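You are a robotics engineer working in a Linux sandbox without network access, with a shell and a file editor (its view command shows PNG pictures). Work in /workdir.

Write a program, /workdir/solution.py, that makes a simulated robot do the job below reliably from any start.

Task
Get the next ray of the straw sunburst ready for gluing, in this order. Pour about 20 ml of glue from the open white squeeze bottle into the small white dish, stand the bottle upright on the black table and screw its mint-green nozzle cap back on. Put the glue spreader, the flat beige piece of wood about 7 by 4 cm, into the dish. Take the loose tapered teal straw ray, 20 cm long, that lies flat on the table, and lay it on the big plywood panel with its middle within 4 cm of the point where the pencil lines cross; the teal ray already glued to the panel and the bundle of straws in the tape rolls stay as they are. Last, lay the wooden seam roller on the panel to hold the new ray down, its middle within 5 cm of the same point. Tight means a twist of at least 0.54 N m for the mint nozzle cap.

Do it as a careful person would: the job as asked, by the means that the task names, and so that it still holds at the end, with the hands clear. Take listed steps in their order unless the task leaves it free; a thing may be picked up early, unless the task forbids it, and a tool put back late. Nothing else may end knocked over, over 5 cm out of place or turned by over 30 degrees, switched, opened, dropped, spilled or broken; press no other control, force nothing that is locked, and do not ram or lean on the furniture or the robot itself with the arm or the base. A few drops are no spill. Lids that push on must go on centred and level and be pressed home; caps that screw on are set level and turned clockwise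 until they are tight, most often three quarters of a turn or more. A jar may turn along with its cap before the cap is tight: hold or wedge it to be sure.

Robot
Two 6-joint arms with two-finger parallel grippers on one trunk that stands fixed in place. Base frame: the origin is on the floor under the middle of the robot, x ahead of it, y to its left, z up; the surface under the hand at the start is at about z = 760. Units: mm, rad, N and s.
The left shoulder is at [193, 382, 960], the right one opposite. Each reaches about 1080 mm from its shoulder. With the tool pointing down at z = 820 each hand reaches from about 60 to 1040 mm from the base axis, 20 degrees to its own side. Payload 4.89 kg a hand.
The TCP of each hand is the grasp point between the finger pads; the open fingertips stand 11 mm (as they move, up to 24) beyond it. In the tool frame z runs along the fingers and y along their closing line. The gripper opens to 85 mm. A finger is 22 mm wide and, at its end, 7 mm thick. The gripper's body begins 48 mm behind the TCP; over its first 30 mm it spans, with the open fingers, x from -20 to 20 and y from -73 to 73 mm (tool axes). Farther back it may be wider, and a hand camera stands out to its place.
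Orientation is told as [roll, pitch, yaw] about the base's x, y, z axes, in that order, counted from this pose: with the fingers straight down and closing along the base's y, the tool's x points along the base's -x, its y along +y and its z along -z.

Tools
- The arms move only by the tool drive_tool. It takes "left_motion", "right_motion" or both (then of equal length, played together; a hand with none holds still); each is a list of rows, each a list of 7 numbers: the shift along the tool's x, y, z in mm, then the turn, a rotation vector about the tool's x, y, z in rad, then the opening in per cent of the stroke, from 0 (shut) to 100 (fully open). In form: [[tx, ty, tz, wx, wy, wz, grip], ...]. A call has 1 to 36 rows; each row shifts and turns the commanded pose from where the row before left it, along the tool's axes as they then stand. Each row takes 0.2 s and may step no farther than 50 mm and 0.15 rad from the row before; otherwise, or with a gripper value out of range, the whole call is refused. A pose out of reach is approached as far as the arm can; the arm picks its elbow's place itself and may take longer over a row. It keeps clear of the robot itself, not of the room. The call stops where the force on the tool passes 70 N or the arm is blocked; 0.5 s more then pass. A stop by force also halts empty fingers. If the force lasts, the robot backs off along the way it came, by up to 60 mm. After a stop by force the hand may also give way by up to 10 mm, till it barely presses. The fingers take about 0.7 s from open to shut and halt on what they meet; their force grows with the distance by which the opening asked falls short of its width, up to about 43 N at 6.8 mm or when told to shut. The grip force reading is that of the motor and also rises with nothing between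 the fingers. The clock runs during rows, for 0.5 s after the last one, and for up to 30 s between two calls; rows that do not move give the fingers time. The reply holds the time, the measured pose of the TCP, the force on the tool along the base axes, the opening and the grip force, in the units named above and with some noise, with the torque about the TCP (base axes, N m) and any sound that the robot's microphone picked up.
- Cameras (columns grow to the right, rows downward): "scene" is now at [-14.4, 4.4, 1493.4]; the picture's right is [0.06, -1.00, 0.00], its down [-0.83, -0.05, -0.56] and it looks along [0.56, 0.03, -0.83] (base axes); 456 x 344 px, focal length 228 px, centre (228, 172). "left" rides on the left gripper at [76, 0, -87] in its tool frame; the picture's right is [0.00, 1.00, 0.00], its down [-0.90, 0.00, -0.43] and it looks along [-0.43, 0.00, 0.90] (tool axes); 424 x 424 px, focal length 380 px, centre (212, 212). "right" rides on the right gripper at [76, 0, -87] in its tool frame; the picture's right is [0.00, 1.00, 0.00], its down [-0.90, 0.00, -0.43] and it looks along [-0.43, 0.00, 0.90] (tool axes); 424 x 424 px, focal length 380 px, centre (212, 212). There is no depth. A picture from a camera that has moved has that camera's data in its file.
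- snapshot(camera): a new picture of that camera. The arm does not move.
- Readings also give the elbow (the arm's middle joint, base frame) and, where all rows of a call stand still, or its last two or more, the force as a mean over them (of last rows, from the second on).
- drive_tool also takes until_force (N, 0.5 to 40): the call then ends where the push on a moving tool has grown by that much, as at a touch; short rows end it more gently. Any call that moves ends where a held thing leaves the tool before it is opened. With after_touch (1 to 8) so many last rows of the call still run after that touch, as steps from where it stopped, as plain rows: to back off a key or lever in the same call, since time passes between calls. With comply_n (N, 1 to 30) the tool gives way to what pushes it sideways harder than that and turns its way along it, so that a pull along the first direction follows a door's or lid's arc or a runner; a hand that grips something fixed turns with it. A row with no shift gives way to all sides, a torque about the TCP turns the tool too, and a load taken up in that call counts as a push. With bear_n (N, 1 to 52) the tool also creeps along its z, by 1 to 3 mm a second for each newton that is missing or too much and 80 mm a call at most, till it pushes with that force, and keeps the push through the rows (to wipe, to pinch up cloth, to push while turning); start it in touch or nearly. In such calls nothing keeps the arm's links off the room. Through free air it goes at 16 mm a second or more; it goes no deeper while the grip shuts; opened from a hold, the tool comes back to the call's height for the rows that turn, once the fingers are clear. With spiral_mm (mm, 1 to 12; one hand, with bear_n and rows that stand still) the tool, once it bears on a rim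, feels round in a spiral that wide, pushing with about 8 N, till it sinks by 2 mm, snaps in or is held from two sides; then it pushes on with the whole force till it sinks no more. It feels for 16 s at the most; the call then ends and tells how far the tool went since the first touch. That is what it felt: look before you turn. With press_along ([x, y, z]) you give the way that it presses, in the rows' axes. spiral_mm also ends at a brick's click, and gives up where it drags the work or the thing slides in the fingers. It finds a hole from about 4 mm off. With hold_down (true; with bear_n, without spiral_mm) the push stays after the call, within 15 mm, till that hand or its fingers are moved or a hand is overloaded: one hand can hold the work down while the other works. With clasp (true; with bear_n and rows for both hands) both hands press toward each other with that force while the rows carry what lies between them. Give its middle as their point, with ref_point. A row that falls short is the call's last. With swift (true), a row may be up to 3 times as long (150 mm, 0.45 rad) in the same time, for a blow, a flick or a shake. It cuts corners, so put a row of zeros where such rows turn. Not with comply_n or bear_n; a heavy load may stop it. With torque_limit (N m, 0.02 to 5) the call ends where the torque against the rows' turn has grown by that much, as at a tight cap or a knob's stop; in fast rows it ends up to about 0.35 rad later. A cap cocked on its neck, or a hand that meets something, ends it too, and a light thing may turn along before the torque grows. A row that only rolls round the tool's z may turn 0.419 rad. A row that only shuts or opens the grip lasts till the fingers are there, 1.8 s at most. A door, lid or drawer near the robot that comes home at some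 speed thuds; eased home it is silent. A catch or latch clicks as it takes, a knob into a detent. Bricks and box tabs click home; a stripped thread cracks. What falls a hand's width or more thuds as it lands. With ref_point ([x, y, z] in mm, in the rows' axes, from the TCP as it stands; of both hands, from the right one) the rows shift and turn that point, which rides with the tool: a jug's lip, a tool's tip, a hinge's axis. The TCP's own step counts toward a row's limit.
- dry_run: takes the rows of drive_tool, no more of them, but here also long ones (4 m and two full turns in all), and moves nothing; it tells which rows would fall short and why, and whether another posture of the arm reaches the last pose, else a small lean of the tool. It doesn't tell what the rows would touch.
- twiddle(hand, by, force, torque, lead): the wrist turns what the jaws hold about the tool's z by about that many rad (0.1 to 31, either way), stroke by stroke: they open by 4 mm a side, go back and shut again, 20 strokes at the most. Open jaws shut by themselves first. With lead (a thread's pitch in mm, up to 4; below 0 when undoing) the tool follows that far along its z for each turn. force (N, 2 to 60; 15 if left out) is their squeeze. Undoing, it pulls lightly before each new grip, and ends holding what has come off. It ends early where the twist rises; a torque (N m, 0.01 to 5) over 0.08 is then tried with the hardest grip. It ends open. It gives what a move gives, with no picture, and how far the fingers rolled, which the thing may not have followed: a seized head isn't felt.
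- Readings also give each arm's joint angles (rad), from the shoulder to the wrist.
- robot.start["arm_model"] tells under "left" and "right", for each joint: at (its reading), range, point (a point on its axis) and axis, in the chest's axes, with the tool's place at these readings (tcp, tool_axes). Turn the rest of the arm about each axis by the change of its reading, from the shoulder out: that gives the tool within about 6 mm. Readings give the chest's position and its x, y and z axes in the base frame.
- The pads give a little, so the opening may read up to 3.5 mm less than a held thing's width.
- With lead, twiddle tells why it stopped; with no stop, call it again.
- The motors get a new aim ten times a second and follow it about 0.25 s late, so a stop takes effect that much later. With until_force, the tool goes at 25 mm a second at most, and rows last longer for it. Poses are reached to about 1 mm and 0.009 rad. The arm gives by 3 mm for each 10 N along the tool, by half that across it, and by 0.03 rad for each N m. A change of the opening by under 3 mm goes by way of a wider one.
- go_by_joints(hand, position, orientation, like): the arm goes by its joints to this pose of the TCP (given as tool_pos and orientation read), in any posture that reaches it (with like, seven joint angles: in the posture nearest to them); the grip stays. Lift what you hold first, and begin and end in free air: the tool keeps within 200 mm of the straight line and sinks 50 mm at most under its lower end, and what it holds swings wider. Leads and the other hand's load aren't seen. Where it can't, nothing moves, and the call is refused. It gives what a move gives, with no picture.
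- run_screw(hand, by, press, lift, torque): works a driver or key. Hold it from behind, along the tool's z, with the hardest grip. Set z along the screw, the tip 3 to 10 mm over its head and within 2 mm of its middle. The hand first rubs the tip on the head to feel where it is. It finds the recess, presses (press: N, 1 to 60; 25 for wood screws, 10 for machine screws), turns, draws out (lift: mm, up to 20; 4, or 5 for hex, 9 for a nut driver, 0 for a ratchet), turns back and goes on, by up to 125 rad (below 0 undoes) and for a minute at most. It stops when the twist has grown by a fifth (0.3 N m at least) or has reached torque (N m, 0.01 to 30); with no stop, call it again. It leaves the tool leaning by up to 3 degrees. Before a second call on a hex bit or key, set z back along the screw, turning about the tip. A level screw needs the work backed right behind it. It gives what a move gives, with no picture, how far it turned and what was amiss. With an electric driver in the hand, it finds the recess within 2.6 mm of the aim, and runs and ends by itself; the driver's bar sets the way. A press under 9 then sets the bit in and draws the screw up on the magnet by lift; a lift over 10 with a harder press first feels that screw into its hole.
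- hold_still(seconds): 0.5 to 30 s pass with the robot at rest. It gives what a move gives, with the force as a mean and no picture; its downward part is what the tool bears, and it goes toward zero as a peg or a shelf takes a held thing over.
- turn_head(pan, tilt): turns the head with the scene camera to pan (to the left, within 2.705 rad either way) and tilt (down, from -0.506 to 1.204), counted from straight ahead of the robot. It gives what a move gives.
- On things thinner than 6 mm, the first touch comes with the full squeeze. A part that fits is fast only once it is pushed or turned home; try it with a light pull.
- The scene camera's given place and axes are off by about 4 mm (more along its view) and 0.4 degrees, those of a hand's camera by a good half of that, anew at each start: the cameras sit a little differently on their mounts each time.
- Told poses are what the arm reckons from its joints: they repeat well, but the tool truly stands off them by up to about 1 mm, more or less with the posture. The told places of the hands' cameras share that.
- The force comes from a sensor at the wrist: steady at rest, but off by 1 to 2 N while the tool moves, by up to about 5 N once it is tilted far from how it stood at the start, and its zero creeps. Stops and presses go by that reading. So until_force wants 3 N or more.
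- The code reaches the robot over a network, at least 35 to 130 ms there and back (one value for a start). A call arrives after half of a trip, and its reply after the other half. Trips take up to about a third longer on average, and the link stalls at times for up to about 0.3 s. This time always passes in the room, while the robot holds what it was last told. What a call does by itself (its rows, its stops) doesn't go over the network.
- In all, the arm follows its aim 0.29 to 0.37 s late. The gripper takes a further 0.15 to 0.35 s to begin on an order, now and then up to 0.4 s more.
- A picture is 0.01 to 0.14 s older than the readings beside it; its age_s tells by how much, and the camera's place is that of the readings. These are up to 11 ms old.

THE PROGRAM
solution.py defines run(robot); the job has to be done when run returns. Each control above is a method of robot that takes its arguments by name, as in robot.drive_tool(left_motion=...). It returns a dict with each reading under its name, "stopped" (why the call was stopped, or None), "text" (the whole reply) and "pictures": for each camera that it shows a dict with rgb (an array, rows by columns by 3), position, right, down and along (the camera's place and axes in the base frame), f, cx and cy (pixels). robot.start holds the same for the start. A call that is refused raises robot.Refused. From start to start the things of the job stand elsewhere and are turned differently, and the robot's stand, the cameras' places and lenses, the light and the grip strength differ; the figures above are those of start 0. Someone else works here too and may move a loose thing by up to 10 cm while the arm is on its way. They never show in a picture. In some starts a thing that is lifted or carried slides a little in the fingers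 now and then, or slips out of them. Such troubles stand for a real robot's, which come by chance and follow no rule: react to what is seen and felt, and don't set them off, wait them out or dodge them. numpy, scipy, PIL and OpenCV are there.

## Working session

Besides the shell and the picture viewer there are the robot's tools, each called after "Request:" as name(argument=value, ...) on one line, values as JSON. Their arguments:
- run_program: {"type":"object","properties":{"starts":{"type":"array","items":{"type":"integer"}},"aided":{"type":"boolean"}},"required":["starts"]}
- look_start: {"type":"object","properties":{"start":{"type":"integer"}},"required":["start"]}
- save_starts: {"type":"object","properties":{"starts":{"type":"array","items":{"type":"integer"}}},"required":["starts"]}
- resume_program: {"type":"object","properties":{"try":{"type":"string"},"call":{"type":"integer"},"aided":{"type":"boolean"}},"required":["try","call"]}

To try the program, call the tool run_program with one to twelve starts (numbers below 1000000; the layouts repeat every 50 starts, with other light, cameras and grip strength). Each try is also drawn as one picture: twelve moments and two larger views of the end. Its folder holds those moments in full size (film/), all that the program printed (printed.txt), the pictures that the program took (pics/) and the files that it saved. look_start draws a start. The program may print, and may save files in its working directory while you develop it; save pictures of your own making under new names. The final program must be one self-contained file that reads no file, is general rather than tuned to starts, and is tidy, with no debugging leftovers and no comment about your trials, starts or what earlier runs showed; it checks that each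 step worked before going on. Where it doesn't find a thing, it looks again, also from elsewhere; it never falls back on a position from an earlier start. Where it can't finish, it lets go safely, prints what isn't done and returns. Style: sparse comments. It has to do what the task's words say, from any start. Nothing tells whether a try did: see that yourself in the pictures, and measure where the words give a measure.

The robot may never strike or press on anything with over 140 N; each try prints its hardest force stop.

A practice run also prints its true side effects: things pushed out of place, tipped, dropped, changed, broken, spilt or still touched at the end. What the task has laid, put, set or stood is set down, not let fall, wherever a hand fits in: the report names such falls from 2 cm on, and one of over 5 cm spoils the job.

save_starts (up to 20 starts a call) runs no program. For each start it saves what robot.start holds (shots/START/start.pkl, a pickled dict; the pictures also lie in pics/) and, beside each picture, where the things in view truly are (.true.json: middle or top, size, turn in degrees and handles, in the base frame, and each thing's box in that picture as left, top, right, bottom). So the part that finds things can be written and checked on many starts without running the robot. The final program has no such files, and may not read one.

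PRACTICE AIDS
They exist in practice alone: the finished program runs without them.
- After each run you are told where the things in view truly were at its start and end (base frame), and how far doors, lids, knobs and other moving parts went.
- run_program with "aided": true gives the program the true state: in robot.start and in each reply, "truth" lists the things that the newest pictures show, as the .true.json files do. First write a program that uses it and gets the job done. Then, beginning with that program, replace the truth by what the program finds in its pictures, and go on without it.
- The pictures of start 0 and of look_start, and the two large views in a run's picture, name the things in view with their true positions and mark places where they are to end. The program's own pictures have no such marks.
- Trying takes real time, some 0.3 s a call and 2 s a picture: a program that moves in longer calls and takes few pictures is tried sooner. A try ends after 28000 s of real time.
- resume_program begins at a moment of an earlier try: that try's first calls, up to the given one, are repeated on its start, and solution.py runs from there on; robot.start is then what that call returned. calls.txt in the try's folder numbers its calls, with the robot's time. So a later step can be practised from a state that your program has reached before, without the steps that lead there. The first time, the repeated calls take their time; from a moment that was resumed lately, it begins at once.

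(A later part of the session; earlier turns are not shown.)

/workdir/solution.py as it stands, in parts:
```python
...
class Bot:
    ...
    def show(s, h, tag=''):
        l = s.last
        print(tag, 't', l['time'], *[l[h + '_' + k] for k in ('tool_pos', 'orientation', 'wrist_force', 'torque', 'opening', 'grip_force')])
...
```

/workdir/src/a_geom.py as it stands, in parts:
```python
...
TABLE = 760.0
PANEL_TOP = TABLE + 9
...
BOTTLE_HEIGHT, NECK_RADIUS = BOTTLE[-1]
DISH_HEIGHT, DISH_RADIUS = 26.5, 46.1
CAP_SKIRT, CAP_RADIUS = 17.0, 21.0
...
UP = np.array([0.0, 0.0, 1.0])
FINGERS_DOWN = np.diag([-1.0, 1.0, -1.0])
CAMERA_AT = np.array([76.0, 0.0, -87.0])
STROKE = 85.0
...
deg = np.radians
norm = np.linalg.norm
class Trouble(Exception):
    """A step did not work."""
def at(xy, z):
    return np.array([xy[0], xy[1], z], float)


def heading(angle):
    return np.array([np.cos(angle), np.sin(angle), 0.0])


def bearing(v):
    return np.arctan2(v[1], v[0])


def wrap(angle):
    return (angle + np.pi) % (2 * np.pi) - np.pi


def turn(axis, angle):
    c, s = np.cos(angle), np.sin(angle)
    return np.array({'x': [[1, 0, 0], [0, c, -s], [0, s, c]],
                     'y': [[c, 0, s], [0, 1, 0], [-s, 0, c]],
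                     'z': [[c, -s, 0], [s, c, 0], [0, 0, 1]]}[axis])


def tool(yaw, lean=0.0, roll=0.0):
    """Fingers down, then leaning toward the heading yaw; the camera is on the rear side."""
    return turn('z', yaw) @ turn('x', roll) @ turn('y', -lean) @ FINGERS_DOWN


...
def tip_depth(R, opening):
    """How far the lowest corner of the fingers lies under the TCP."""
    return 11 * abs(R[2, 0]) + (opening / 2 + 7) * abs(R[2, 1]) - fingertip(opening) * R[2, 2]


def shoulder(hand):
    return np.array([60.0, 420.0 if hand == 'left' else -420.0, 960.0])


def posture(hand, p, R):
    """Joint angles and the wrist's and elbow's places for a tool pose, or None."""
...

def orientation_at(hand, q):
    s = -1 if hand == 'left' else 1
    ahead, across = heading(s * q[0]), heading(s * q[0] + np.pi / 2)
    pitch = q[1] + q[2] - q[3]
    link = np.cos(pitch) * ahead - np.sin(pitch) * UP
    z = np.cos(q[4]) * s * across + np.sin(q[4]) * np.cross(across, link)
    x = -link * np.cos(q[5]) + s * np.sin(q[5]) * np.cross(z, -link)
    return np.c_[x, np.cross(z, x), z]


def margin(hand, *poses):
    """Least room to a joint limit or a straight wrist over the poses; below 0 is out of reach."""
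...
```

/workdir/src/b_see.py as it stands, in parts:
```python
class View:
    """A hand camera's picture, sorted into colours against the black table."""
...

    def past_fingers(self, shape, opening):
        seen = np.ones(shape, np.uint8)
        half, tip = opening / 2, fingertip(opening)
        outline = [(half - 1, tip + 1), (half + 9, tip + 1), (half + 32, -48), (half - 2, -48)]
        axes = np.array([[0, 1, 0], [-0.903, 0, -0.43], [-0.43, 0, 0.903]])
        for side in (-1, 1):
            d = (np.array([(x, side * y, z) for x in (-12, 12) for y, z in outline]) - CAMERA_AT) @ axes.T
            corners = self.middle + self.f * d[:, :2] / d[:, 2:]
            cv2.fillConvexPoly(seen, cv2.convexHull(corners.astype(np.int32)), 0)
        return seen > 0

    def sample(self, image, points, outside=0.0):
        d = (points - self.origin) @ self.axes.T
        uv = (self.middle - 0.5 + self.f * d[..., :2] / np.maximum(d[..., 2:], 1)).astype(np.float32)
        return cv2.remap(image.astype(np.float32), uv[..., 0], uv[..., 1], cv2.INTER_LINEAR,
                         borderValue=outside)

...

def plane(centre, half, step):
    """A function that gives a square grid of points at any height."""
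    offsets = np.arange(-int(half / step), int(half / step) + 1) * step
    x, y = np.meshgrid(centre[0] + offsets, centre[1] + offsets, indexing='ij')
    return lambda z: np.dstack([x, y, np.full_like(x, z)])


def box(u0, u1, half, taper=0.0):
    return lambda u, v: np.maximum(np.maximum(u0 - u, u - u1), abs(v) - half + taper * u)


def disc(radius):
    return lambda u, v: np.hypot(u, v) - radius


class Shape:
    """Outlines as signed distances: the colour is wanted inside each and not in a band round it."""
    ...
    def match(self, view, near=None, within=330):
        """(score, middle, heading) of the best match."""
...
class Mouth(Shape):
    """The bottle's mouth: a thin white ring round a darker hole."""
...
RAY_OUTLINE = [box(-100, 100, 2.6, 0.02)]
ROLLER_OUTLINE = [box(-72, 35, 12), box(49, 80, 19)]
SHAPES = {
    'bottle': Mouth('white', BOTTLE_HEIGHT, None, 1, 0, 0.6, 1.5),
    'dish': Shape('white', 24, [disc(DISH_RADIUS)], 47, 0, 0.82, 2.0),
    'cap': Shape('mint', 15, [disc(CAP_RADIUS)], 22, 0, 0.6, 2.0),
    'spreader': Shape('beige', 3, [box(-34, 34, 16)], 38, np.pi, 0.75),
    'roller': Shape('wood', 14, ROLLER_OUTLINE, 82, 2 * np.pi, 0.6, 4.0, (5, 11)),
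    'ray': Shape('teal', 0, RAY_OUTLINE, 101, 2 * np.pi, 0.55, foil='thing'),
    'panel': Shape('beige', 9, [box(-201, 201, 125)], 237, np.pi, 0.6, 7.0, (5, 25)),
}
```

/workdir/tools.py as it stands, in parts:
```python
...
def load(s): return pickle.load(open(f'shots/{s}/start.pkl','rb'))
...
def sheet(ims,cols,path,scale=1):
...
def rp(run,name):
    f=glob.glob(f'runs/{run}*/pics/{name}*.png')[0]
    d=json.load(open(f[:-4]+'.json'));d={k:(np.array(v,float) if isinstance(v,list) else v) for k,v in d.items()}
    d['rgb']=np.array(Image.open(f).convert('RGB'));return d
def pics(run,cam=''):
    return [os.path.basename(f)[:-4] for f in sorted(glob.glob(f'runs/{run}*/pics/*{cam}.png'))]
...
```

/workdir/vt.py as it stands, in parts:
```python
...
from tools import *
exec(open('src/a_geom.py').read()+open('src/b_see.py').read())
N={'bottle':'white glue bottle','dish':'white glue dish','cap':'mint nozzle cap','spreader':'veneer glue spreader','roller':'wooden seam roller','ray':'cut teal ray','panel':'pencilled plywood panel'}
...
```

View /workdir/tmp/a.png

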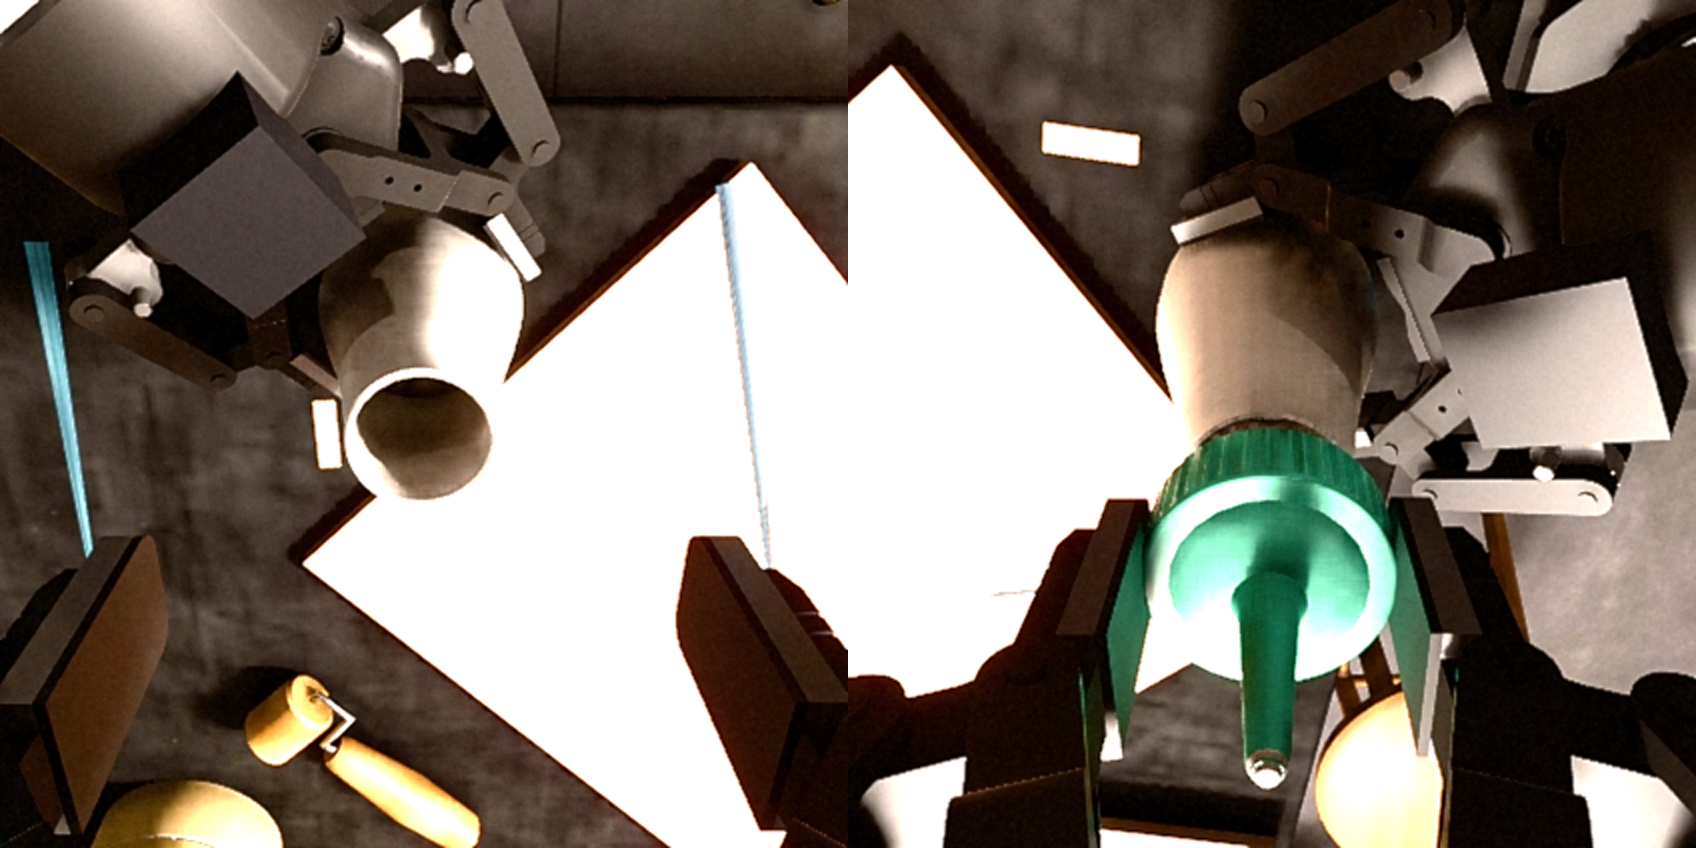

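```bash
cd /workdir
python - <<'E'
s=open('src/a_geom.py').read()
s=s.replace("def orientation_at(hand, q):","def pose_at(hand, q):")
s=s.replace('''    return np.c_[x, np.cross(z, x), z]
''','''    arm = sum(length * (np.sin(a) * ahead + np.cos(a) * UP) for length, a in ((425, q[1]), (392, q[1] + q[2])))
    return shoulder(hand) + arm + s * 134 * across + 100 * link + 242 * z, np.c_[x, np.cross(z, x), z]
''')
open('src/a_geom.py','w').write(s)
s=open('src/b_see.py').read()
s=s.replace('''        }

    def past_fingers''','''        }
        self.masks['teal or beige'] = self.masks['teal'] | self.masks['beige']

    def past_fingers''')
s=s.replace('''def plane(centre''','''class Mosaic:
    """Several views taken together, for a flat thing too big for one."""

    def __init__(self, views):
        self.views = views

    def surely(self, colour, points):
        return np.max([view.surely(colour, points) for view in self.views], axis=0)

    def maybe(self, colour, points):
        return np.min([view.maybe(colour, points) for view in self.views], axis=0)


def plane(centre''')
a=s.index("SHAPES = {")
s=s[:a]+'''SHAPES = {
    'bottle': Mouth('white', BOTTLE_HEIGHT, None, 1, 0, 0.58, 1.5),
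    'dish': Shape('white', 24, [disc(DISH_RADIUS)], 47, 0, 0.72, 2.0),
    'cap': Shape('mint', 15, [disc(CAP_RADIUS)], 22, 0, 0.72, 2.0),
    'spreader': Shape('beige', 3, [box(-34, 34, 16)], 38, np.pi, 0.78),
    'roller': Shape('wood', 14, ROLLER_OUTLINE, 82, 2 * np.pi, 0.66, 4.0, (5, 11)),
    'ray': Shape('teal', 0, RAY_OUTLINE, 101, 2 * np.pi, 0.5, foil='teal or beige'),
}
PANEL_OUTLINE = box(-201, 201, 125)
PANEL = Shape('beige', 9, [PANEL_OUTLINE], 237, np.pi, 0.5, 7.0, (5, 25))
LAID_RAY = Shape('teal', 9, RAY_OUTLINE, 101, 2 * np.pi, 0.45)


def distance_to(outline, middle, angle, points):
    offset = points[..., :2] - middle
    return outline(offset @ heading(angle)[:2], offset @ heading(angle + np.pi / 2)[:2])


def pencil_cross(view, middle, angle):
    """Where the two pencilled diagonals meet, near the panel's middle; None if they don't show."""
    along, aside = np.arange(-110, 110, 1.0), np.arange(-30, 30, 0.5)
    normals, offsets = [], []
    for diagonal in (angle + np.arctan2(125, 201), angle - np.arctan2(125, 201)):
        lines = []
        for a in diagonal + deg(np.arange(-4, 4.1, 0.5)):
            points = at(middle, PANEL_TOP) + along[:, None, None] * heading(a) \\
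                + aside[:, None] * heading(a + np.pi / 2)
            ridge = ndimage.gaussian_filter1d(view.sample(view.grey, points), 2, axis=1, order=2)
            ridge = np.clip(ridge, -0.4, 0.4) * (view.sample(view.seen, points) > 0.99)
            profile = ridge.mean(0)[8:-8]
            lines.append((profile.max(), aside[8 + profile.argmax()], a))
        strength, offset, a = max(lines)
        if strength < 0.08:
            return None
        normals.append(heading(a + np.pi / 2)[:2])
        offsets.append(offset)
    return middle + np.linalg.solve(normals, offsets)


class Space:
    """Where tall things may stand: whatever no picture has shown to be bare table."""
    STEP = 15.0

    def __init__(self):
        self.corner = np.array([350, -550, TABLE + 35])
        self.points = self.corner + self.STEP * np.moveaxis(np.indices((56, 112, 18)), 0, -1)
        self.free = np.zeros(self.points.shape[:3], bool)
        self.sightings = np.zeros(self.free.shape)
        self.clearance = None

    def carve(self, view):
        bare = view.seen & ~ndimage.binary_dilation(view.masks['thing'], iterations=4)
        points = self.points.reshape(len(self.points), -1, 3)
        self.free |= view.sample(bare, points).reshape(self.free.shape) > 0.5
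        self.sightings += view.sample(view.seen, points).reshape(self.free.shape)

    def update(self, panel, bottle):
        solid = ~self.free & (distance_to(PANEL_OUTLINE, *panel, self.points) > 20)
        standing = np.logical_and.accumulate(solid & (self.sightings[..., :1] > 0), axis=2)
        solid &= standing | (self.sightings >= 2)
        solid |= (norm(self.points[..., :2] - bottle, axis=-1) < 38) & (self.points[..., 2] < TABLE + 195)
        self.clearance = ndimage.distance_transform_edt(~solid) * self.STEP

    def crowding(self, hand, p, R, load=()):
        """How deep the hand, its wrist and a load (balls in the base frame) come into tall things."""
        found = posture(hand, p, R)
        if found is None:
            return np.inf
        balls = [(p + R @ offset, radius) for offset, radius in HAND_BALLS]
        balls += [(point, 55) for point in found[1]] + list(load)
        cells = (np.array([point for point, _ in balls]) - self.corner) / self.STEP
        room = ndimage.map_coordinates(self.clearance, cells.T, order=1, mode='nearest')
        room += self.STEP * np.maximum(cells[:, 2] - self.free.shape[2], 0)
        return np.maximum([radius + 20 for _, radius in balls] - room, 0).sum()


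HAND_BALLS = [((0, 0, 0), 25), ((0, 42, -55), 25), ((0, -42, -55), 25), (CAMERA_AT, 30),
              ((-45, 0, -100), 28), ((0, 0, -120), 42), ((0, 0, -180), 42), ((0, 0, -242), 50)]
'''
open('src/b_see.py','w').write(s)
E
cat > src/c_hand.py <<'E'


class Link:
    """The robot and its newest readings."""

    def __init__(self, robot):
        self.robot, self.readings = robot, robot.start

    def call(self, control, **arguments):
        try:
            reply = getattr(self.robot, control)(**arguments)
        except self.robot.Refused as refusal:
            raise Trouble(f'{control} was refused: {refusal}')
        if 'left_tool_pos' in reply:
            self.readings = reply
        return reply

    def wait(self, seconds):
        return self.call('hold_still', seconds=seconds)


class Hand:
    def __init__(self, link, name):
        self.link, self.name = link, name
        self.asked = STROKE

    def read(self, what):
        return np.array(self.link.readings[f'{self.name}_{what}'], float)

    def pose(self):
        return self.read('tool_pos'), Rotation.from_euler('xyz', self.read('orientation')).as_matrix() @ FINGERS_DOWN

    def opening(self):
        return float(self.read('opening'))

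    def drive(self, steps, **options):
        """Plays rows of six numbers; returns why the call was stopped, or None."""
        rows = [[*map(float, step), 100 * self.asked / STROKE] for step in steps]
        for first in range(0, len(rows), 36):
            reply = self.link.call('drive_tool', **{f'{self.name}_motion': rows[first:first + 36]}, **options)
            if reply['stopped']:
                return reply['stopped']
        return None

    def steps(self, way, step, angle):
        p, R = self.pose()
        steps = []
        for goal, facing in way:
            spin = Rotation.from_matrix(R.T @ facing).as_rotvec()
            count = max(1, int(np.ceil(max(norm(goal - p) / step, norm(spin) / angle))))
            for _ in range(count):
                steps.append([*R.T @ (goal - p) / count, *spin / count])
                R = R @ Rotation.from_rotvec(spin / count).as_matrix()
            p = goal
        return steps

    def go(self, *way, step=40.0, angle=0.12):
        """Straight moves through the poses."""
        stopped = self.drive(self.steps(way, step, angle))
        if stopped or norm(self.pose()[0] - way[-1][0]) > 12:
            raise Trouble(f'the {self.name} hand did not get through: {stopped or "out of reach"}')

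    def shift(self, by, step=30.0):
        p, R = self.pose()
        self.go((p + by, R), step=step)

    def feel(self, by, force=4.0, step=4.0):
        """Moves on until a touch; tells whether there was one."""
        p, R = self.pose()
        return bool(self.drive(self.steps([(p + by, R)], step, 0.1), until_force=force))

    def travel(self, p, R):
        """A move by the joints, through free air."""
        if margin(self.name, (p, R)) < 0:
            raise Trouble(f'the {self.name} hand cannot reach {p.round()}')
        start, end = np.delete(self.read('joint angles'), 2), posture(self.name, p, R)[0]
        count = int(max(np.max(abs(end - start) * [18, 18, 14, 9, 9, 8]), 1))
        way = [pose_at(self.name, start + (end - start) * k / count) for k in range(1, count)]
        self.go(*way, (p, R), step=48, angle=0.145)

    def rise(self, z):
        """Goes up to the height z, drawing in toward the shoulder where the reach runs out."""
        p, R = self.pose()
        if p[2] < z - 5:
            inward = heading(bearing(shoulder(self.name) - p))
            self.go((next((goal for goal in (at(p, z) + d * inward for d in range(0, 300, 15))
                           if margin(self.name, (goal, R)) > 0.1), at(p, z)), R))

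    def grip(self, width):
        self.asked = width
        self.drive([np.zeros(6)])
        return self.opening()

    def look(self):
        return View(self.link.call('snapshot', camera=self.name)['pictures'][self.name], self.opening())
E
cat > src/d_job.py <<'E'


CRUISE = TABLE + 330
HOVER = 120.0
REST = {'left': np.array([380.0, 600.0, TABLE + 380]), 'right': np.array([350.0, -480.0, TABLE + 380])}
SURVEY = [('right', (480, 30)), ('right', (480, -260)), ('left', (480, 230)), ('left', (480, 640))]
SEARCH = [(x, y) for x in (560, 850) for y in (-300, -50, 200, 450, 700, 900)]


class Hold:
    """How a flat thing is pinched: where along it, how high, and the openings before and after."""

    def __init__(self, along, height, opening, widths, length):
        self.along, self.height, self.opening = along, height, opening
        self.widths, self.length = widths, length


HOLDS = {
    'spreader': Hold(0, 2, 48, (27, 36), 30),
    'ray': Hold(-25, 0, 22, (-1, 7), 100),
    'roller': Hold(-8, 13, 42, (17, 29), 75),
}


class Job:
    def __init__(self, robot):
        self.link = Link(robot)
        self.hands = {name: Hand(self.link, name) for name in ('left', 'right')}
        self.left, self.right = self.hands.values()
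        self.space = Space()
        self.places = {}
        self.panel = None

    # Looking

    def rest(self, hand):
        if norm(hand.pose()[0] - REST[hand.name]) > 20:
            hand.rise(CRUISE)
            hand.travel(REST[hand.name], tool(0))

    def take_turn(self, name):
        """The named hand, with the other one out of its way."""
        self.rest(self.right if name == 'left' else self.left)
        return self.hands[name]

    def look_at(self, hand, xy, height, swing=0.0):
        """A view from above, leaning outward where the place is far."""
        out = bearing(xy - shoulder(hand.name)[:2])
        for lean in deg([0, 10, 20, 30, 40]):
            R = tool(out, lean) @ turn('z', swing)
            p = at(xy, TABLE) - height / np.cos(lean) * R[:, 2] + 0.15 * height * R[:, 0]
            if margin(hand.name, (p, R)) > 0.2:
                break
        if norm((hand.pose()[0] - p)[:2]) > 80:
            hand.rise(min(CRUISE, p[2]))
        hand.asked = STROKE
        hand.travel(p, R)
        view = hand.look()
        self.space.carve(view)
        return view

    def spot(self, name, view, near=None, within=330):
        score, xy, angle = SHAPES[name].match(view, near, within)
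        if score < SHAPES[name].enough:
            return False
        self.places[name] = xy, angle
        return True

    def survey(self):
        views = []
        for name, xy in SURVEY:
            self.hands[name].travel(at(xy, TABLE + 410), tool(0))
            views.append(self.hands[name].look())
            self.space.carve(views[-1])
        for name, shape in SHAPES.items():
            score, xy, angle = max((shape.match(view) for view in views), key=lambda found: found[0])
            if score >= shape.enough:
                self.places[name] = xy, angle
        for xy in [None] + SEARCH:
            if xy is not None:
                views.append(self.look_at(self.nearer_hand(xy), np.array(xy), 380))
            score, middle, angle = PANEL.match(Mosaic(views), (750, 250), 400)
            if score >= PANEL.enough:
                self.panel = middle, angle
                return
        raise Trouble('the panel was not found')

    def nearer_hand(self, xy):
        return self.take_turn('left' if xy[1] > -150 or norm(xy - shoulder('left')[:2]) < 900 else 'right')

    def find(self, name):
        """Looks for a thing where it was last seen, then round that place, then all over the table."""
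        spots = [(np.array(xy, float), 0.0) for xy in SEARCH]
        if name in self.places:
            last = self.places[name][0]
            spots.sort(key=lambda spot: norm(spot[0] - last))
            spots = [(last, 0.0), (last, 1.2), (last, -1.2)] + spots
        for xy, swing in spots:
            if self.spot(name, self.look_at(self.nearer_hand(xy), xy, CRUISE - TABLE, swing), xy, 220):
                return self.places[name]
        raise Trouble(f'the {name} was not found')

    def free_spots(self, views, grid, room):
        """The grid's points that the views show with that much bare table round them, and their room."""
        taken = ndimage.binary_opening(Mosaic(views).maybe('thing', grid) > 0.5, np.ones((2, 2)))
        clear = ndimage.distance_transform_edt(~np.pad(taken, 1, constant_values=True))[1:-1, 1:-1]
        clear *= norm(grid[1, 0] - grid[0, 0])
        return grid[clear >= room][:, :2], clear[clear >= room]

    # Flat things

    def pinch_pose(self, name, xy, angle, flip, lean, roll):
        hold = HOLDS[name]
        R = tool(angle + flip, lean, roll)
        point = at(xy, TABLE + hold.height) + hold.along * heading(angle)
        z = TABLE + tip_depth(R, hold.opening)
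        return point + R[:, 2] * (z - point[2]) / R[2, 2], R

    def pinch_cost(self, hand, p, R):
        room = margin(hand, (p, R), (p + 45 * UP, R), (p - HOVER * R[:, 2], R))
        if room < 0.12:
            return np.inf
        return self.space.crowding(hand, p, R) + 100 * max(0.4 - room, 0)

    def plan_pinch(self, name, goals):
        """The hand, its tilt and the goal that leave most room and tilt least."""
        plans = []
        for hand, flip, lean, roll in itertools.product(
                self.hands, (0, np.pi), deg([0, 12, -12, 24, -24, 36, -36]), deg([0, 7, -7, 14, -14])):
            tilt = flip, lean, roll
            cost = self.pinch_cost(hand, *self.pinch_pose(name, *self.places[name], *tilt))
            cost += 60 * abs(lean) + 250 * abs(roll) + 15 * (hand == 'right')
            if np.isfinite(cost) and cost < min([plan[0] for plan in plans], default=np.inf):
                for goal in goals:
                    plans.append((cost + self.pinch_cost(hand, *self.pinch_pose(name, *goal, *tilt)), hand, tilt, goal))
        cost, *plan = min(plans, key=lambda plan: plan[0], default=(np.inf,))
        if not np.isfinite(cost):
            raise Trouble(f'no hand can bring the {name} to its place')
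        return plan

    def pick_up(self, name, goals):
        """Pinches a flat thing from above; returns the hand, its tilt and the goal."""
        hold = HOLDS[name]
        self.find(name)
        for _ in range(5):
            self.space.update(self.panel, self.places['bottle'][0])
            hand, tilt, goal = self.plan_pinch(name, goals)
            hand = self.take_turn(hand)
            xy, angle = self.places[name]
            p, R = self.pinch_pose(name, xy, angle, *tilt)
            hand.asked = STROKE
            if norm(hand.pose()[0] - p) > HOVER + 40 or abs(np.trace(hand.pose()[1].T @ R) - 3) > 0.1:
                hand.rise(CRUISE - 60)
                hand.travel(next(above for above in (p - d * R[:, 2] for d in (260, 220, 180, 150, HOVER))
                                 if margin(hand.name, (above, R)) > 0.05), R)
            hand.go((p - HOVER * R[:, 2], R))
            if not self.spot(name, hand.look(), xy, 60):
                self.find(name)
                continue
            now, facing = self.places[name]
            turned = wrap(2 * (facing - angle)) / 2 if name == 'spreader' else wrap(facing - angle)
            if norm(now - xy) > 15 or abs(turned) > deg(10):
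                continue
            p, R = self.pinch_pose(name, now, angle + turned, *tilt)
            hand.asked = hold.opening
            hand.go((p + 45 * UP, R))
            hand.feel(-60 * UP)
            if abs(hand.pose()[0][2] - p[2]) < 3.5:
                hand.shift((0.3 + max(tip_depth(R, hold.widths[0]) - tip_depth(R, hold.opening), 0)) * UP)
                if name == 'ray':
                    for width in (15, 10, 6.5, 3):
                        hand.grip(width)
                if hold.widths[0] < hand.grip(0) < hold.widths[1]:
                    return hand, tilt, goal
                hand.grip(hold.opening)
            hand.go((p + 45 * UP, R), (p - HOVER * R[:, 2], R))
            self.find(name)
        raise Trouble(f'the {name} could not be picked up')

    def carry(self, hand, name, p1, R1):
        """Takes the held thing to a pose, low and level, by the way with most room."""
        p0, R0 = hand.pose()
        swing = bearing((R1 @ R0.T)[:, 0])
        across = heading(bearing(p1 - p0) + np.pi / 2)
        ways = []
        for spin, aside, lift in itertools.product((swing, swing - np.copysign(2 * np.pi, swing)),
                                                   (0, 60, -60, 120, -120, 180, -180), (0, 70, 240)):
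            shares = np.linspace(0, 1, 13)[1:]
            way = [(p0 + t * (p1 - p0) + aside * np.sin(np.pi * t) * across + lift * min(1, 6 * t, 6 - 6 * t) * UP,
                    turn('z', t * spin) @ R0) for t in shares]
            if margin(hand.name, *way) < 0.05:
                continue
            rolls = [posture(hand.name, *pose)[0][5] for pose in [(p0, R0)] + way]
            if np.abs(np.diff(rolls)).max() > 2:
                continue
            cost = 0.2 * abs(aside) + 0.6 * lift
            for p, R in way:
                ends = HOLDS[name].length * heading(bearing(R[:, 1]) + np.pi / 2)
                cost += self.space.crowding(hand.name, p, R, [(p + k * ends - 15 * UP, 15) for k in (-1, -0.5, 0.5, 1)])
            ways.append((cost, way))
        if not ways:
            raise Trouble(f'there is no way for the {name}')
        hand.go(*min(ways, key=lambda way: way[0])[1], step=28, angle=0.13)

    def move(self, name, goals, surface, touch=True):
        """Picks a flat thing up and lays it at one of the goals; returns that goal."""
        hand, tilt, goal = self.pick_up(name, goals)
        p, R = self.pinch_pose(name, *goal, *tilt)
        try:
            hand.go((at(hand.pose()[0], p[2] + 42), hand.pose()[1]), step=12)
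            self.carry(hand, name, p + 42 * UP, R)
            if touch:
                hand.feel(-50 * UP, force=3.5)
            else:
                hand.go((p + (surface - TABLE + 3) * UP, R), step=8)
        except Trouble as trouble:
            print(f'{name}: {trouble}')
            hand.feel(-60 * UP)
            goal = None
        self.places[name] = hand.pose()[0][:2], 0.0
        hand.grip(HOLDS[name].opening - 4)
        hand.shift(45 * UP, step=15)
        hand.shift(-(HOVER - 45) * hand.pose()[1][:, 2])
        return goal

    def place_spreader(self):
        for _ in range(4):
            dish = self.find('dish')[0]
            self.move('spreader', [(dish, angle) for angle in deg(np.arange(0, 360, 30))], TABLE + 20, touch=False)
            self.look_at(self.left, dish, 150)
            return

    def clear_ray(self):
        """Lays the roller aside if it lies on the loose ray or too near for the fingers."""
        for _ in range(4):
            ray, roller = self.find('ray'), self.find('roller')
            line = ray[0] + np.linspace(-100, 100, 21)[:, None] * heading(ray[1])[:2]
            if min(distance_to(part, *roller, line).min() for part in ROLLER_OUTLINE) > 32:
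                return
            views = [self.look_at(self.left, roller[0] + (d, 0), CRUISE - TABLE) for d in (0, 170)]
            grid = plane(roller[0], 330, 3.0)(TABLE)
            spots, room = self.free_spots(views, grid, 20)
            print('spots', len(spots))
            goals = self.parking(views, grid, ray)
            self.move('roller', goals, TABLE)
        raise Trouble('the roller could not be moved off the ray')

    def parking(self, views, grid, ray):
        """Places on bare table, beyond the ray's wide end from the table's edge, where the roller fits."""
        taken = ndimage.binary_opening(Mosaic(views).maybe('thing', grid) > 0.5, np.ones((2, 2)))
        clear = 3.0 * ndimage.distance_transform_edt(~taken)
        front = (ray[0] + np.outer((-100, 100), heading(ray[1])[:2]))[:, 0].min()
        goals = []
        for xy, angle in itertools.product(grid[::5, ::5, :2].reshape(-1, 2), deg(np.arange(0, 180, 22.5))):
            line = xy + np.linspace(-72, 72, 7)[:, None] * heading(angle)[:2]
            if line[:, 0].min() > front + 20 and distance_to(RAY_OUTLINE[0], *ray, line).min() > 70:
                room = ndimage.map_coordinates(clear, ((line - grid[0, 0, :2]) / 3.0).T, order=1).min()
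                if room > 30:
                    goals.append((min(room, 50) - 0.08 * norm(xy - self.panel[0]), xy, angle))
        goals.sort(key=lambda goal: -goal[0])
        return [(xy, angle + flip) for _, xy, angle in goals[:12] for flip in (0, np.pi)]

    def lay_ray(self):
        self.clear_ray()
        view = self.look_at(self.take_turn('left'), self.panel[0], 200)
        cross = pencil_cross(view, *self.panel)
        print('cross', cross, self.panel)
        self.cross = self.panel[0] if cross is None else cross
        grid = plane(self.cross, 100, 2.0)(PANEL_TOP)
        glued = grid[view.surely('teal', grid) > 0.5][:, :2].mean(0)
        away = heading(self.panel[1])[:2]
        away *= np.sign(away @ (self.cross - glued))
        goals = [(self.cross + 14 * away + 10 * heading(a)[:2], a) for a in self.panel[1] + np.pi * np.array([0.5, 1.5])]
        goal = self.move('ray', goals, PANEL_TOP)
        view = self.look_at(self.left, self.cross, 220)
        score, xy, angle = LAID_RAY.match(view, goal[0], 30)
        print('laid', goal, score, xy, angle)
        self.laid = xy, angle

    def lay_roller(self):
        xy, angle = self.laid
        along = heading(angle)[:2]
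        middle = xy + ((self.cross - xy) @ along) * along
        goal = self.move('roller', [(middle, angle), (middle, angle + np.pi)], PANEL_TOP)
        view = self.look_at(self.left, self.cross, 220)
E
cat > dev.py <<'E'


_NAMES={'bottle':'white glue bottle','dish':'white glue dish','cap':'mint nozzle cap','spreader':'veneer glue spreader','roller':'wooden seam roller','ray':'cut teal ray'}
np.set_printoptions(suppress=True,precision=2,linewidth=200)
_call=Link.call
def _logged(self,control,**a):
    r=_call(self,control,**a);self.n=getattr(self,'n',0)+1
    if r.get('stopped'): print('   [%d] STOP %s'%(self.n,r['stopped'][:150]))
    for k in r:
        if ('sound' in k or 'heard' in k) and r[k]: print('   [%d] %s %s'%(self.n,k,r[k]))
    if 'truth' in r:
        seen=self.__dict__.setdefault('T',{})
        for t in r['truth']:
            for k,n in _NAMES.items():
                if t['name']==n:
                    c=np.array(t['centre'])
                    if k not in seen or norm(c-seen[k]['centre'])>2.5: print('   [%d] truth %s'%(self.n,k),c,t.get('yaw'),t.get('tilt'),t.get('lies_open',''))
                    seen[k]=t
    return r
Link.call=_logged
_match=Shape.match
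def _m(self,view,*a):
    r=_match(self,view,*a)
    if a: print('   match',[k for k,s in SHAPES.items() if s is self],'%.2f'%r[0],r[1],'%.0f'%np.degrees(r[2]))
    return r
Shape.match=_m
def _trace(cls,name):
    f=getattr(cls,name)
    def g(self,*a,**k):
        r=f(self,*a,**k);l=self.link
        print('  [%d t%.0f] %s.%s'%(l.n,l.readings['time'],getattr(self,'name',''),name),[x for x in a if isinstance(x,(str,int,float))],'->',r,*((self.pose()[0],self.opening()) if cls is Hand else ()))
        return r
    setattr(cls,name,g)
for _n in('grip','feel'):_trace(Hand,_n)
for _n in('plan_pinch',):_trace(Job,_n)
E
cat > t1.py <<'E'
def run(robot):
    j=Job(robot);j.survey();print(j.places,j.panel)
    j.place_spreader();j.lay_ray();j.lay_roller();j.rest(j.left)
E
cat > mk.sh <<'E'
#!/bin/bash
cd /workdir; cat src/*.py "$@" > solution.py; python -m py_compile solution.py
E
chmod +x mk.sh; ./mk.sh dev.py t1.py
python - <<'E'
exec(open('/workdir/solution.py').read())
import pickle
d=pickle.load(open('/workdir/shots/0/start.pkl','rb'))
for h in('left','right'):
    q=np.delete(d[h+'_joint angles'],2);p,R=pose_at(h,q);print(p,d[h+'_tool_pos'],posture(h,p,R)[0]-q)
for n,xy in SURVEY: print(margin(n,(at(xy,TABLE+410),tool(0))))
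for n in REST: print(margin(n,(REST[n],tool(0))))
from tools import *
v=View(rp('004','024'),85);print(pencil_cross(v,np.array([690,240.]),deg(133)))
E
```

```text
[ 300.42  774.64 1123.  ] [300.6, 774.6, 1122.9] [-0.  0. -0.  0.  0. -0.]
[ 474.25    6.   1130.41] [474.4, 6.0, 1130.1] [ 0. -0.  0.  0.  0.  0.]
1.1647933751795687
1.2259060823470431
1.2502099460366982
1.2788948057243792
0.9935320462980977
0.8927509578863702
None
```

```bash
cd /workdir; python - <<'E'
s=open('src/d_job.py').read()
s=s.replace("away = heading(self.panel[1])[:2]","away = heading(self.panel[1] + np.pi / 2)[:2]").replace("self.panel[1] + np.pi * np.array([0.5, 1.5])","(self.panel[1], self.panel[1] + np.pi)")
open('src/d_job.py','w').write(s)
E
./mk.sh dev.py t1.py; python - <<'E'
exec(open('/workdir/solution.py').read())
from tools import *
v=View(rp('004','024'),85);print(pencil_cross(v,np.array([690,240.]),deg(43)))
E
```

```text
[699.66 251.09]
```

Request:
run_program(starts=[0], aided=true)

```text
start 0: the program ran to its end; ended at 185 s after 90 calls; force stops 0; side effects: none; picture: runs/011_start0/film.png
truly, at the start (base frame, mm): white glue bottle middle [491.0, 637.0, 833.0], turned 23.0 degrees; white glue dish middle [720.0, 650.0, 774.0], turned 90.0 degrees; black work table top [760.0, 250.0, 760.0], turned 90.0 degrees; veneer glue spreader middle [835.0, 563.0, 762.0], turned 73.0 degrees; cut teal ray middle [600.0, -80.0, 760.0], its own corners [[700.0, -84.0, 760.0], [500.0, -71.0, 760.0], [500.0, -80.0, 760.0], [700.0, -85.0, 760.0]], 100% lying open; pencilled plywood panel middle [699.0, 249.0, 765.0], turned 135.0 degrees; wooden seam roller middle [780.0, 59.0, 773.0], turned 135.0 degrees; veneer slip middle [584.0, 34.0, 760.0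], turned 92.0 degrees; press platen middle [585.0, 985.0, 858.0], slid to 0.0 (shut 0.0, open 58.0); seam roller wheel middle [738.0, 8.0, 775.0], turned to -1.4 degrees (shut 0.0, open 360.0); small hammer middle [604.0, -205.0, 771.0], turned 28.0 degrees
truly, at the end (base frame, mm): white glue bottle middle [491.0, 637.0, 833.0], turned 23.0 degrees; white glue dish middle [720.0, 650.0, 774.0], turned 90.0 degrees; black work table top [760.0, 250.0, 760.0], turned 90.0 degrees; veneer glue spreader middle [720.0, 650.0, 773.0], turned -63.0 degrees; cut teal ray middle [708.0, 252.0, 769.0], its own corners [[765.0, 334.0, 769.0], [643.0, 178.0, 769.0], [650.0, 172.0, 769.0], [766.0, 333.0, 769.0]], 100% lying open; pencilled plywood panel middle [699.0, 249.0, 765.0], turned 135.0 degrees; wooden seam roller middle [707.0, 234.0, 783.0], turned -36.0 degrees; mint nozzle cap middle [510.0, 470.0, 786.0], turned 90.0 degrees; masking tape roll middle [656.0, 490.0, 814.0], turned -70.0 degrees; red glue brush middle [570.0, 725.0, 764.0], turned 6.0 degrees
truly, parts that move: press platen slides from 0 (shut) to 58 (open) mm: 0 at the start, 0 to 0 on the way, 0 at the end; seam roller wheel turns from 0 (shut) to 360 (open) degrees: -1.4 at the start, -2.3 to -1.4 on the way, -2.3 at the end
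57
   match ['roller'] 0.92 [784.21  54.98] 226
cross [699.49 251.12] (array([703.33, 250.  ]), np.float64(0.8033755274261604))
   match ['ray'] 0.89 [599.87 -80.36] 357
  [50 t102] .plan_pinch ['ray'] -> ['left', (0, np.float64(0.6283185307179586), np.float64(0.0)), (array([716.5, 248.6]), np.float64(0.8033755274261604))]
   match ['ray'] 0.86 [601.87 -79.36] 357
   [55] STOP stopped in row 14 (left hand): the force on the tool changed by as much as was asked; the commanded pose now lies on the row's line, as far along as t
  [55 t114] left.feel [] -> True [557.9 -77.8 785.1] 22.4
  [57 t116] left.grip [15] -> 14.3 [557.8 -77.7 785.3] 14.3
  [58 t118] left.grip [10] -> 9.9 [557.7 -77.7 785.3] 9.9
  [59 t120] left.grip [6.5] -> 6.8 [557.7 -77.7 785.3] 6.8
   [60] truth ray [600. -76. 761.] None None 1.0
  [60 t121] left.grip [3] -> 1.5 [557.9 -77.5 785.6] 1.5
  [61 t123] left.grip [0] -> 0.9 [557.7 -77.6 785.5] 0.9
   [62] truth ray [598. -77. 792.] None None 1.0
   [63] truth ray [708. 250. 791.] None None 1.0
   [64] STOP stopped in row 11 (left hand): the force on the tool changed by as much as was asked; the commanded pose now lies on the row's line, as far along as t
   [64] truth ray [709. 251. 770.] None None 1.0
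  [64 t132] left.feel [] -> True [685.8 216.6 794.6] 0.4
  [65 t134] left.grip [18] -> 17.6 [685.7 216.5 794.7] 17.6
   match [] 0.24 [710.5 250.6] 53
laid (array([716.5, 248.6]), np.float64(0.8033755274261604)) 0.23552665 [710.5 250.6] 0.9267326732673269
   match ['roller'] 0.93 [784.21  53.64] 226
  [72 t143] .plan_pinch ['roller'] -> ['left', (0, np.float64(0.4188790204786391), np.float64(0.0)), (array([706.78, 245.64]), np.float64(0.9267326732673269))]
   match ['roller'] 0.79 [777.54  49.64] 225
   [77] STOP stopped in row 14 (left hand): the force on the tool changed by as much as was asked; the commanded pose now lies on the row's line, as far along as t
  [77 t155] left.feel [] -> True [787.4  59.1 783.6] 42.5
  [79 t158] left.grip [0] -> 24.0 [786.8  58.9 785.9] 24.0
   [80] truth roller [779.  60. 814.] 136.0 1 
   [81] truth roller [ 781.  240. 1006.] -61.0 2 
   [82] truth roller [707. 234. 814.] -36.0 1 
   [83] STOP stopped in row 11 (left hand): the force on the tool changed by as much as was asked; the commanded pose now lies on the row's line, as far along as t
   [83] truth roller [707. 234. 783.] -36.0 1 
  [83 t173] left.feel [] -> True [699.9 235.5 795.9] 24.0
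  [84 t174] left.grip [38] -> 38.5 [699.9 235.5 795.9] 38.5
```

```bash
cd /workdir; head -30 runs/011*/printed.txt | cut -c1-250; python -c "
from tools import *
ns=[n for n in pics('011') if 'scene' not in n][2:];print(ns)
sheet([rp('011',n)['rgb'] for n in ns],5,'tmp/a.png',.8)"
```

```text
   [1] truth bottle [491. 637. 833.] 23.0 0 
   [1] truth dish [720. 650. 774.] 90.0 0 
   [1] truth spreader [835. 563. 762.] 73.0 0 
   [1] truth ray [600. -80. 760.] None None 1.0
   [1] truth roller [780.  59. 773.] 135.0 1 
   [7] truth cap [510. 470. 786.] 90.0 0 
   match [] 0.90 [703.33 250.  ] 46
{'bottle': (array([490.67, 638.13]), 0.0), 'dish': (array([720.  , 650.63]), 0.0), 'cap': (array([509.69, 467.25]), 0.0), 'spreader': (array([832.67, 564.63]), np.float64(1.2947368421052636)), 'roller': (array([790.87,  52.31]), np.float64(3.96097560
   match ['dish'] 0.87 [721.34 650.63] 0
   match ['spreader'] 0.96 [834.67 563.63] 74
  [13 t33] .plan_pinch ['spreader'] -> ['left', (0, np.float64(0.4188790204786391), np.float64(0.24434609527920614)), (array([721.34, 650.63]), np.float64(2.0943951023931953))]
   match ['spreader'] 0.94 [834.67 563.63] 72
   [18] STOP stopped in row 14 (left hand): the force on the tool changed by as much as was asked; the commanded pose now lies on the row's line, as far along as t
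  [18 t43] left.feel [] -> True [837.7 548.7 789.3] 48.4
   [20] truth spreader [826. 567. 762.] 66.0 0 
  [20 t45] left.grip [0] -> 0.0 [837.8 548.6 789.4] 0.0
  [21 t47] left.grip [48] -> 48.4 [837.8 548.6 789.5] 48.4
   match ['spreader'] 0.96 [826.67 567.63] 67
  [25 t53] .plan_pinch ['spreader'] -> ['left', (0, np.float64(0.6283185307179586), np.float64(0.0)), (array([721.34, 650.63]), np.float64(5.235987755982989))]
   match ['spreader'] 0.94 [825.67 567.63] 67
   [30] STOP stopped in row 14 (left hand): the force on the tool changed by as much as was asked; the commanded pose now lies on the row's line, as far along as t
  [30 t63] left.feel [] -> True [819.6 552.5 782.7] 48.4
  [32 t66] left.grip [0] -> 31.7 [819.4 552.6 784.7] 31.7
   [33] truth spreader [827. 568. 803.] 66.0 0 
   [34] truth spreader [722. 649. 803.] -61.0 1 
   [35] truth spreader [722. 648. 784.] -61.0 0 
   [36] truth spreader [720. 650. 773.] -63.0 1 
  [36 t78] left.grip [44] -> 44.4 [713.7 664.1 806.8] 44.4
   match ['ray'] 0.88 [599.87 -80.36] 357
   match ['roller'] 0.92 [784.21  54.98] 226
['002_right', '004_right', '007_left', '009_left', '013_left', '015_left', '019_left', '030_left', '034_left', '049_left', '053_left', '056_left', '058_left', '062_left', '066_left', '086_left', '089_left', '093_left', '109_left']
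```

View /workdir/tmp/a.png

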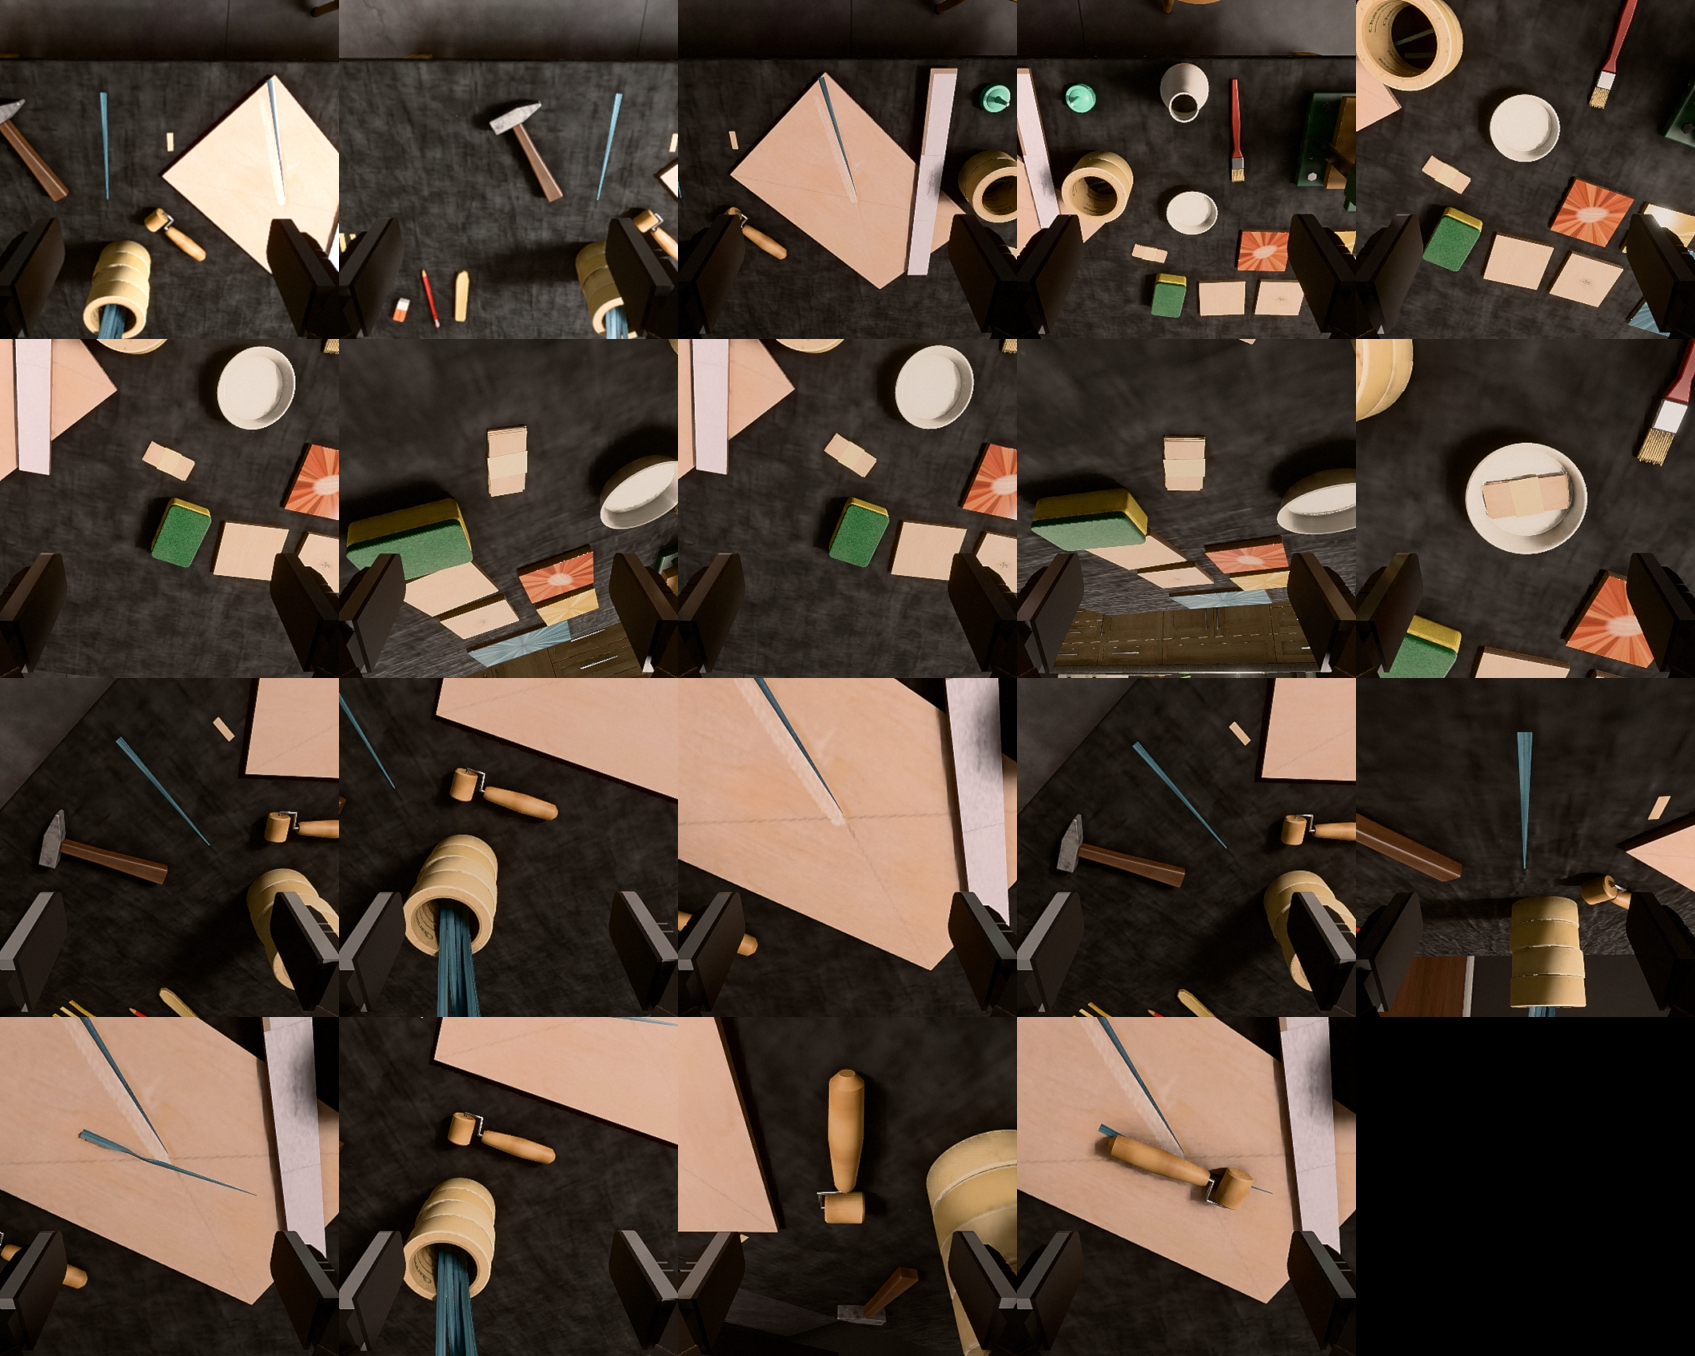

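```bash
cd /workdir; ls runs/011*/ runs/011*/film; python -c "
from tools import *
a=rp('011','086')['rgb'][110:250,80:340];b=rp('011','109')['rgb'][110:250,80:340]
sheet([a,b],1,'tmp/a.png',4.5)"
```

```text
runs/011_start0/:
calls.txt
film
film.png
pics
printed.txt
solution.py

runs/011_start0/film:
00_0s.png
01_29s.png
02_43s.png
03_56s.png
04_75s.png
05_86s.png
06_99s.png
07_113s.png
08_129s.png
09_148s.png
10_168s.png
11_185s.png
```

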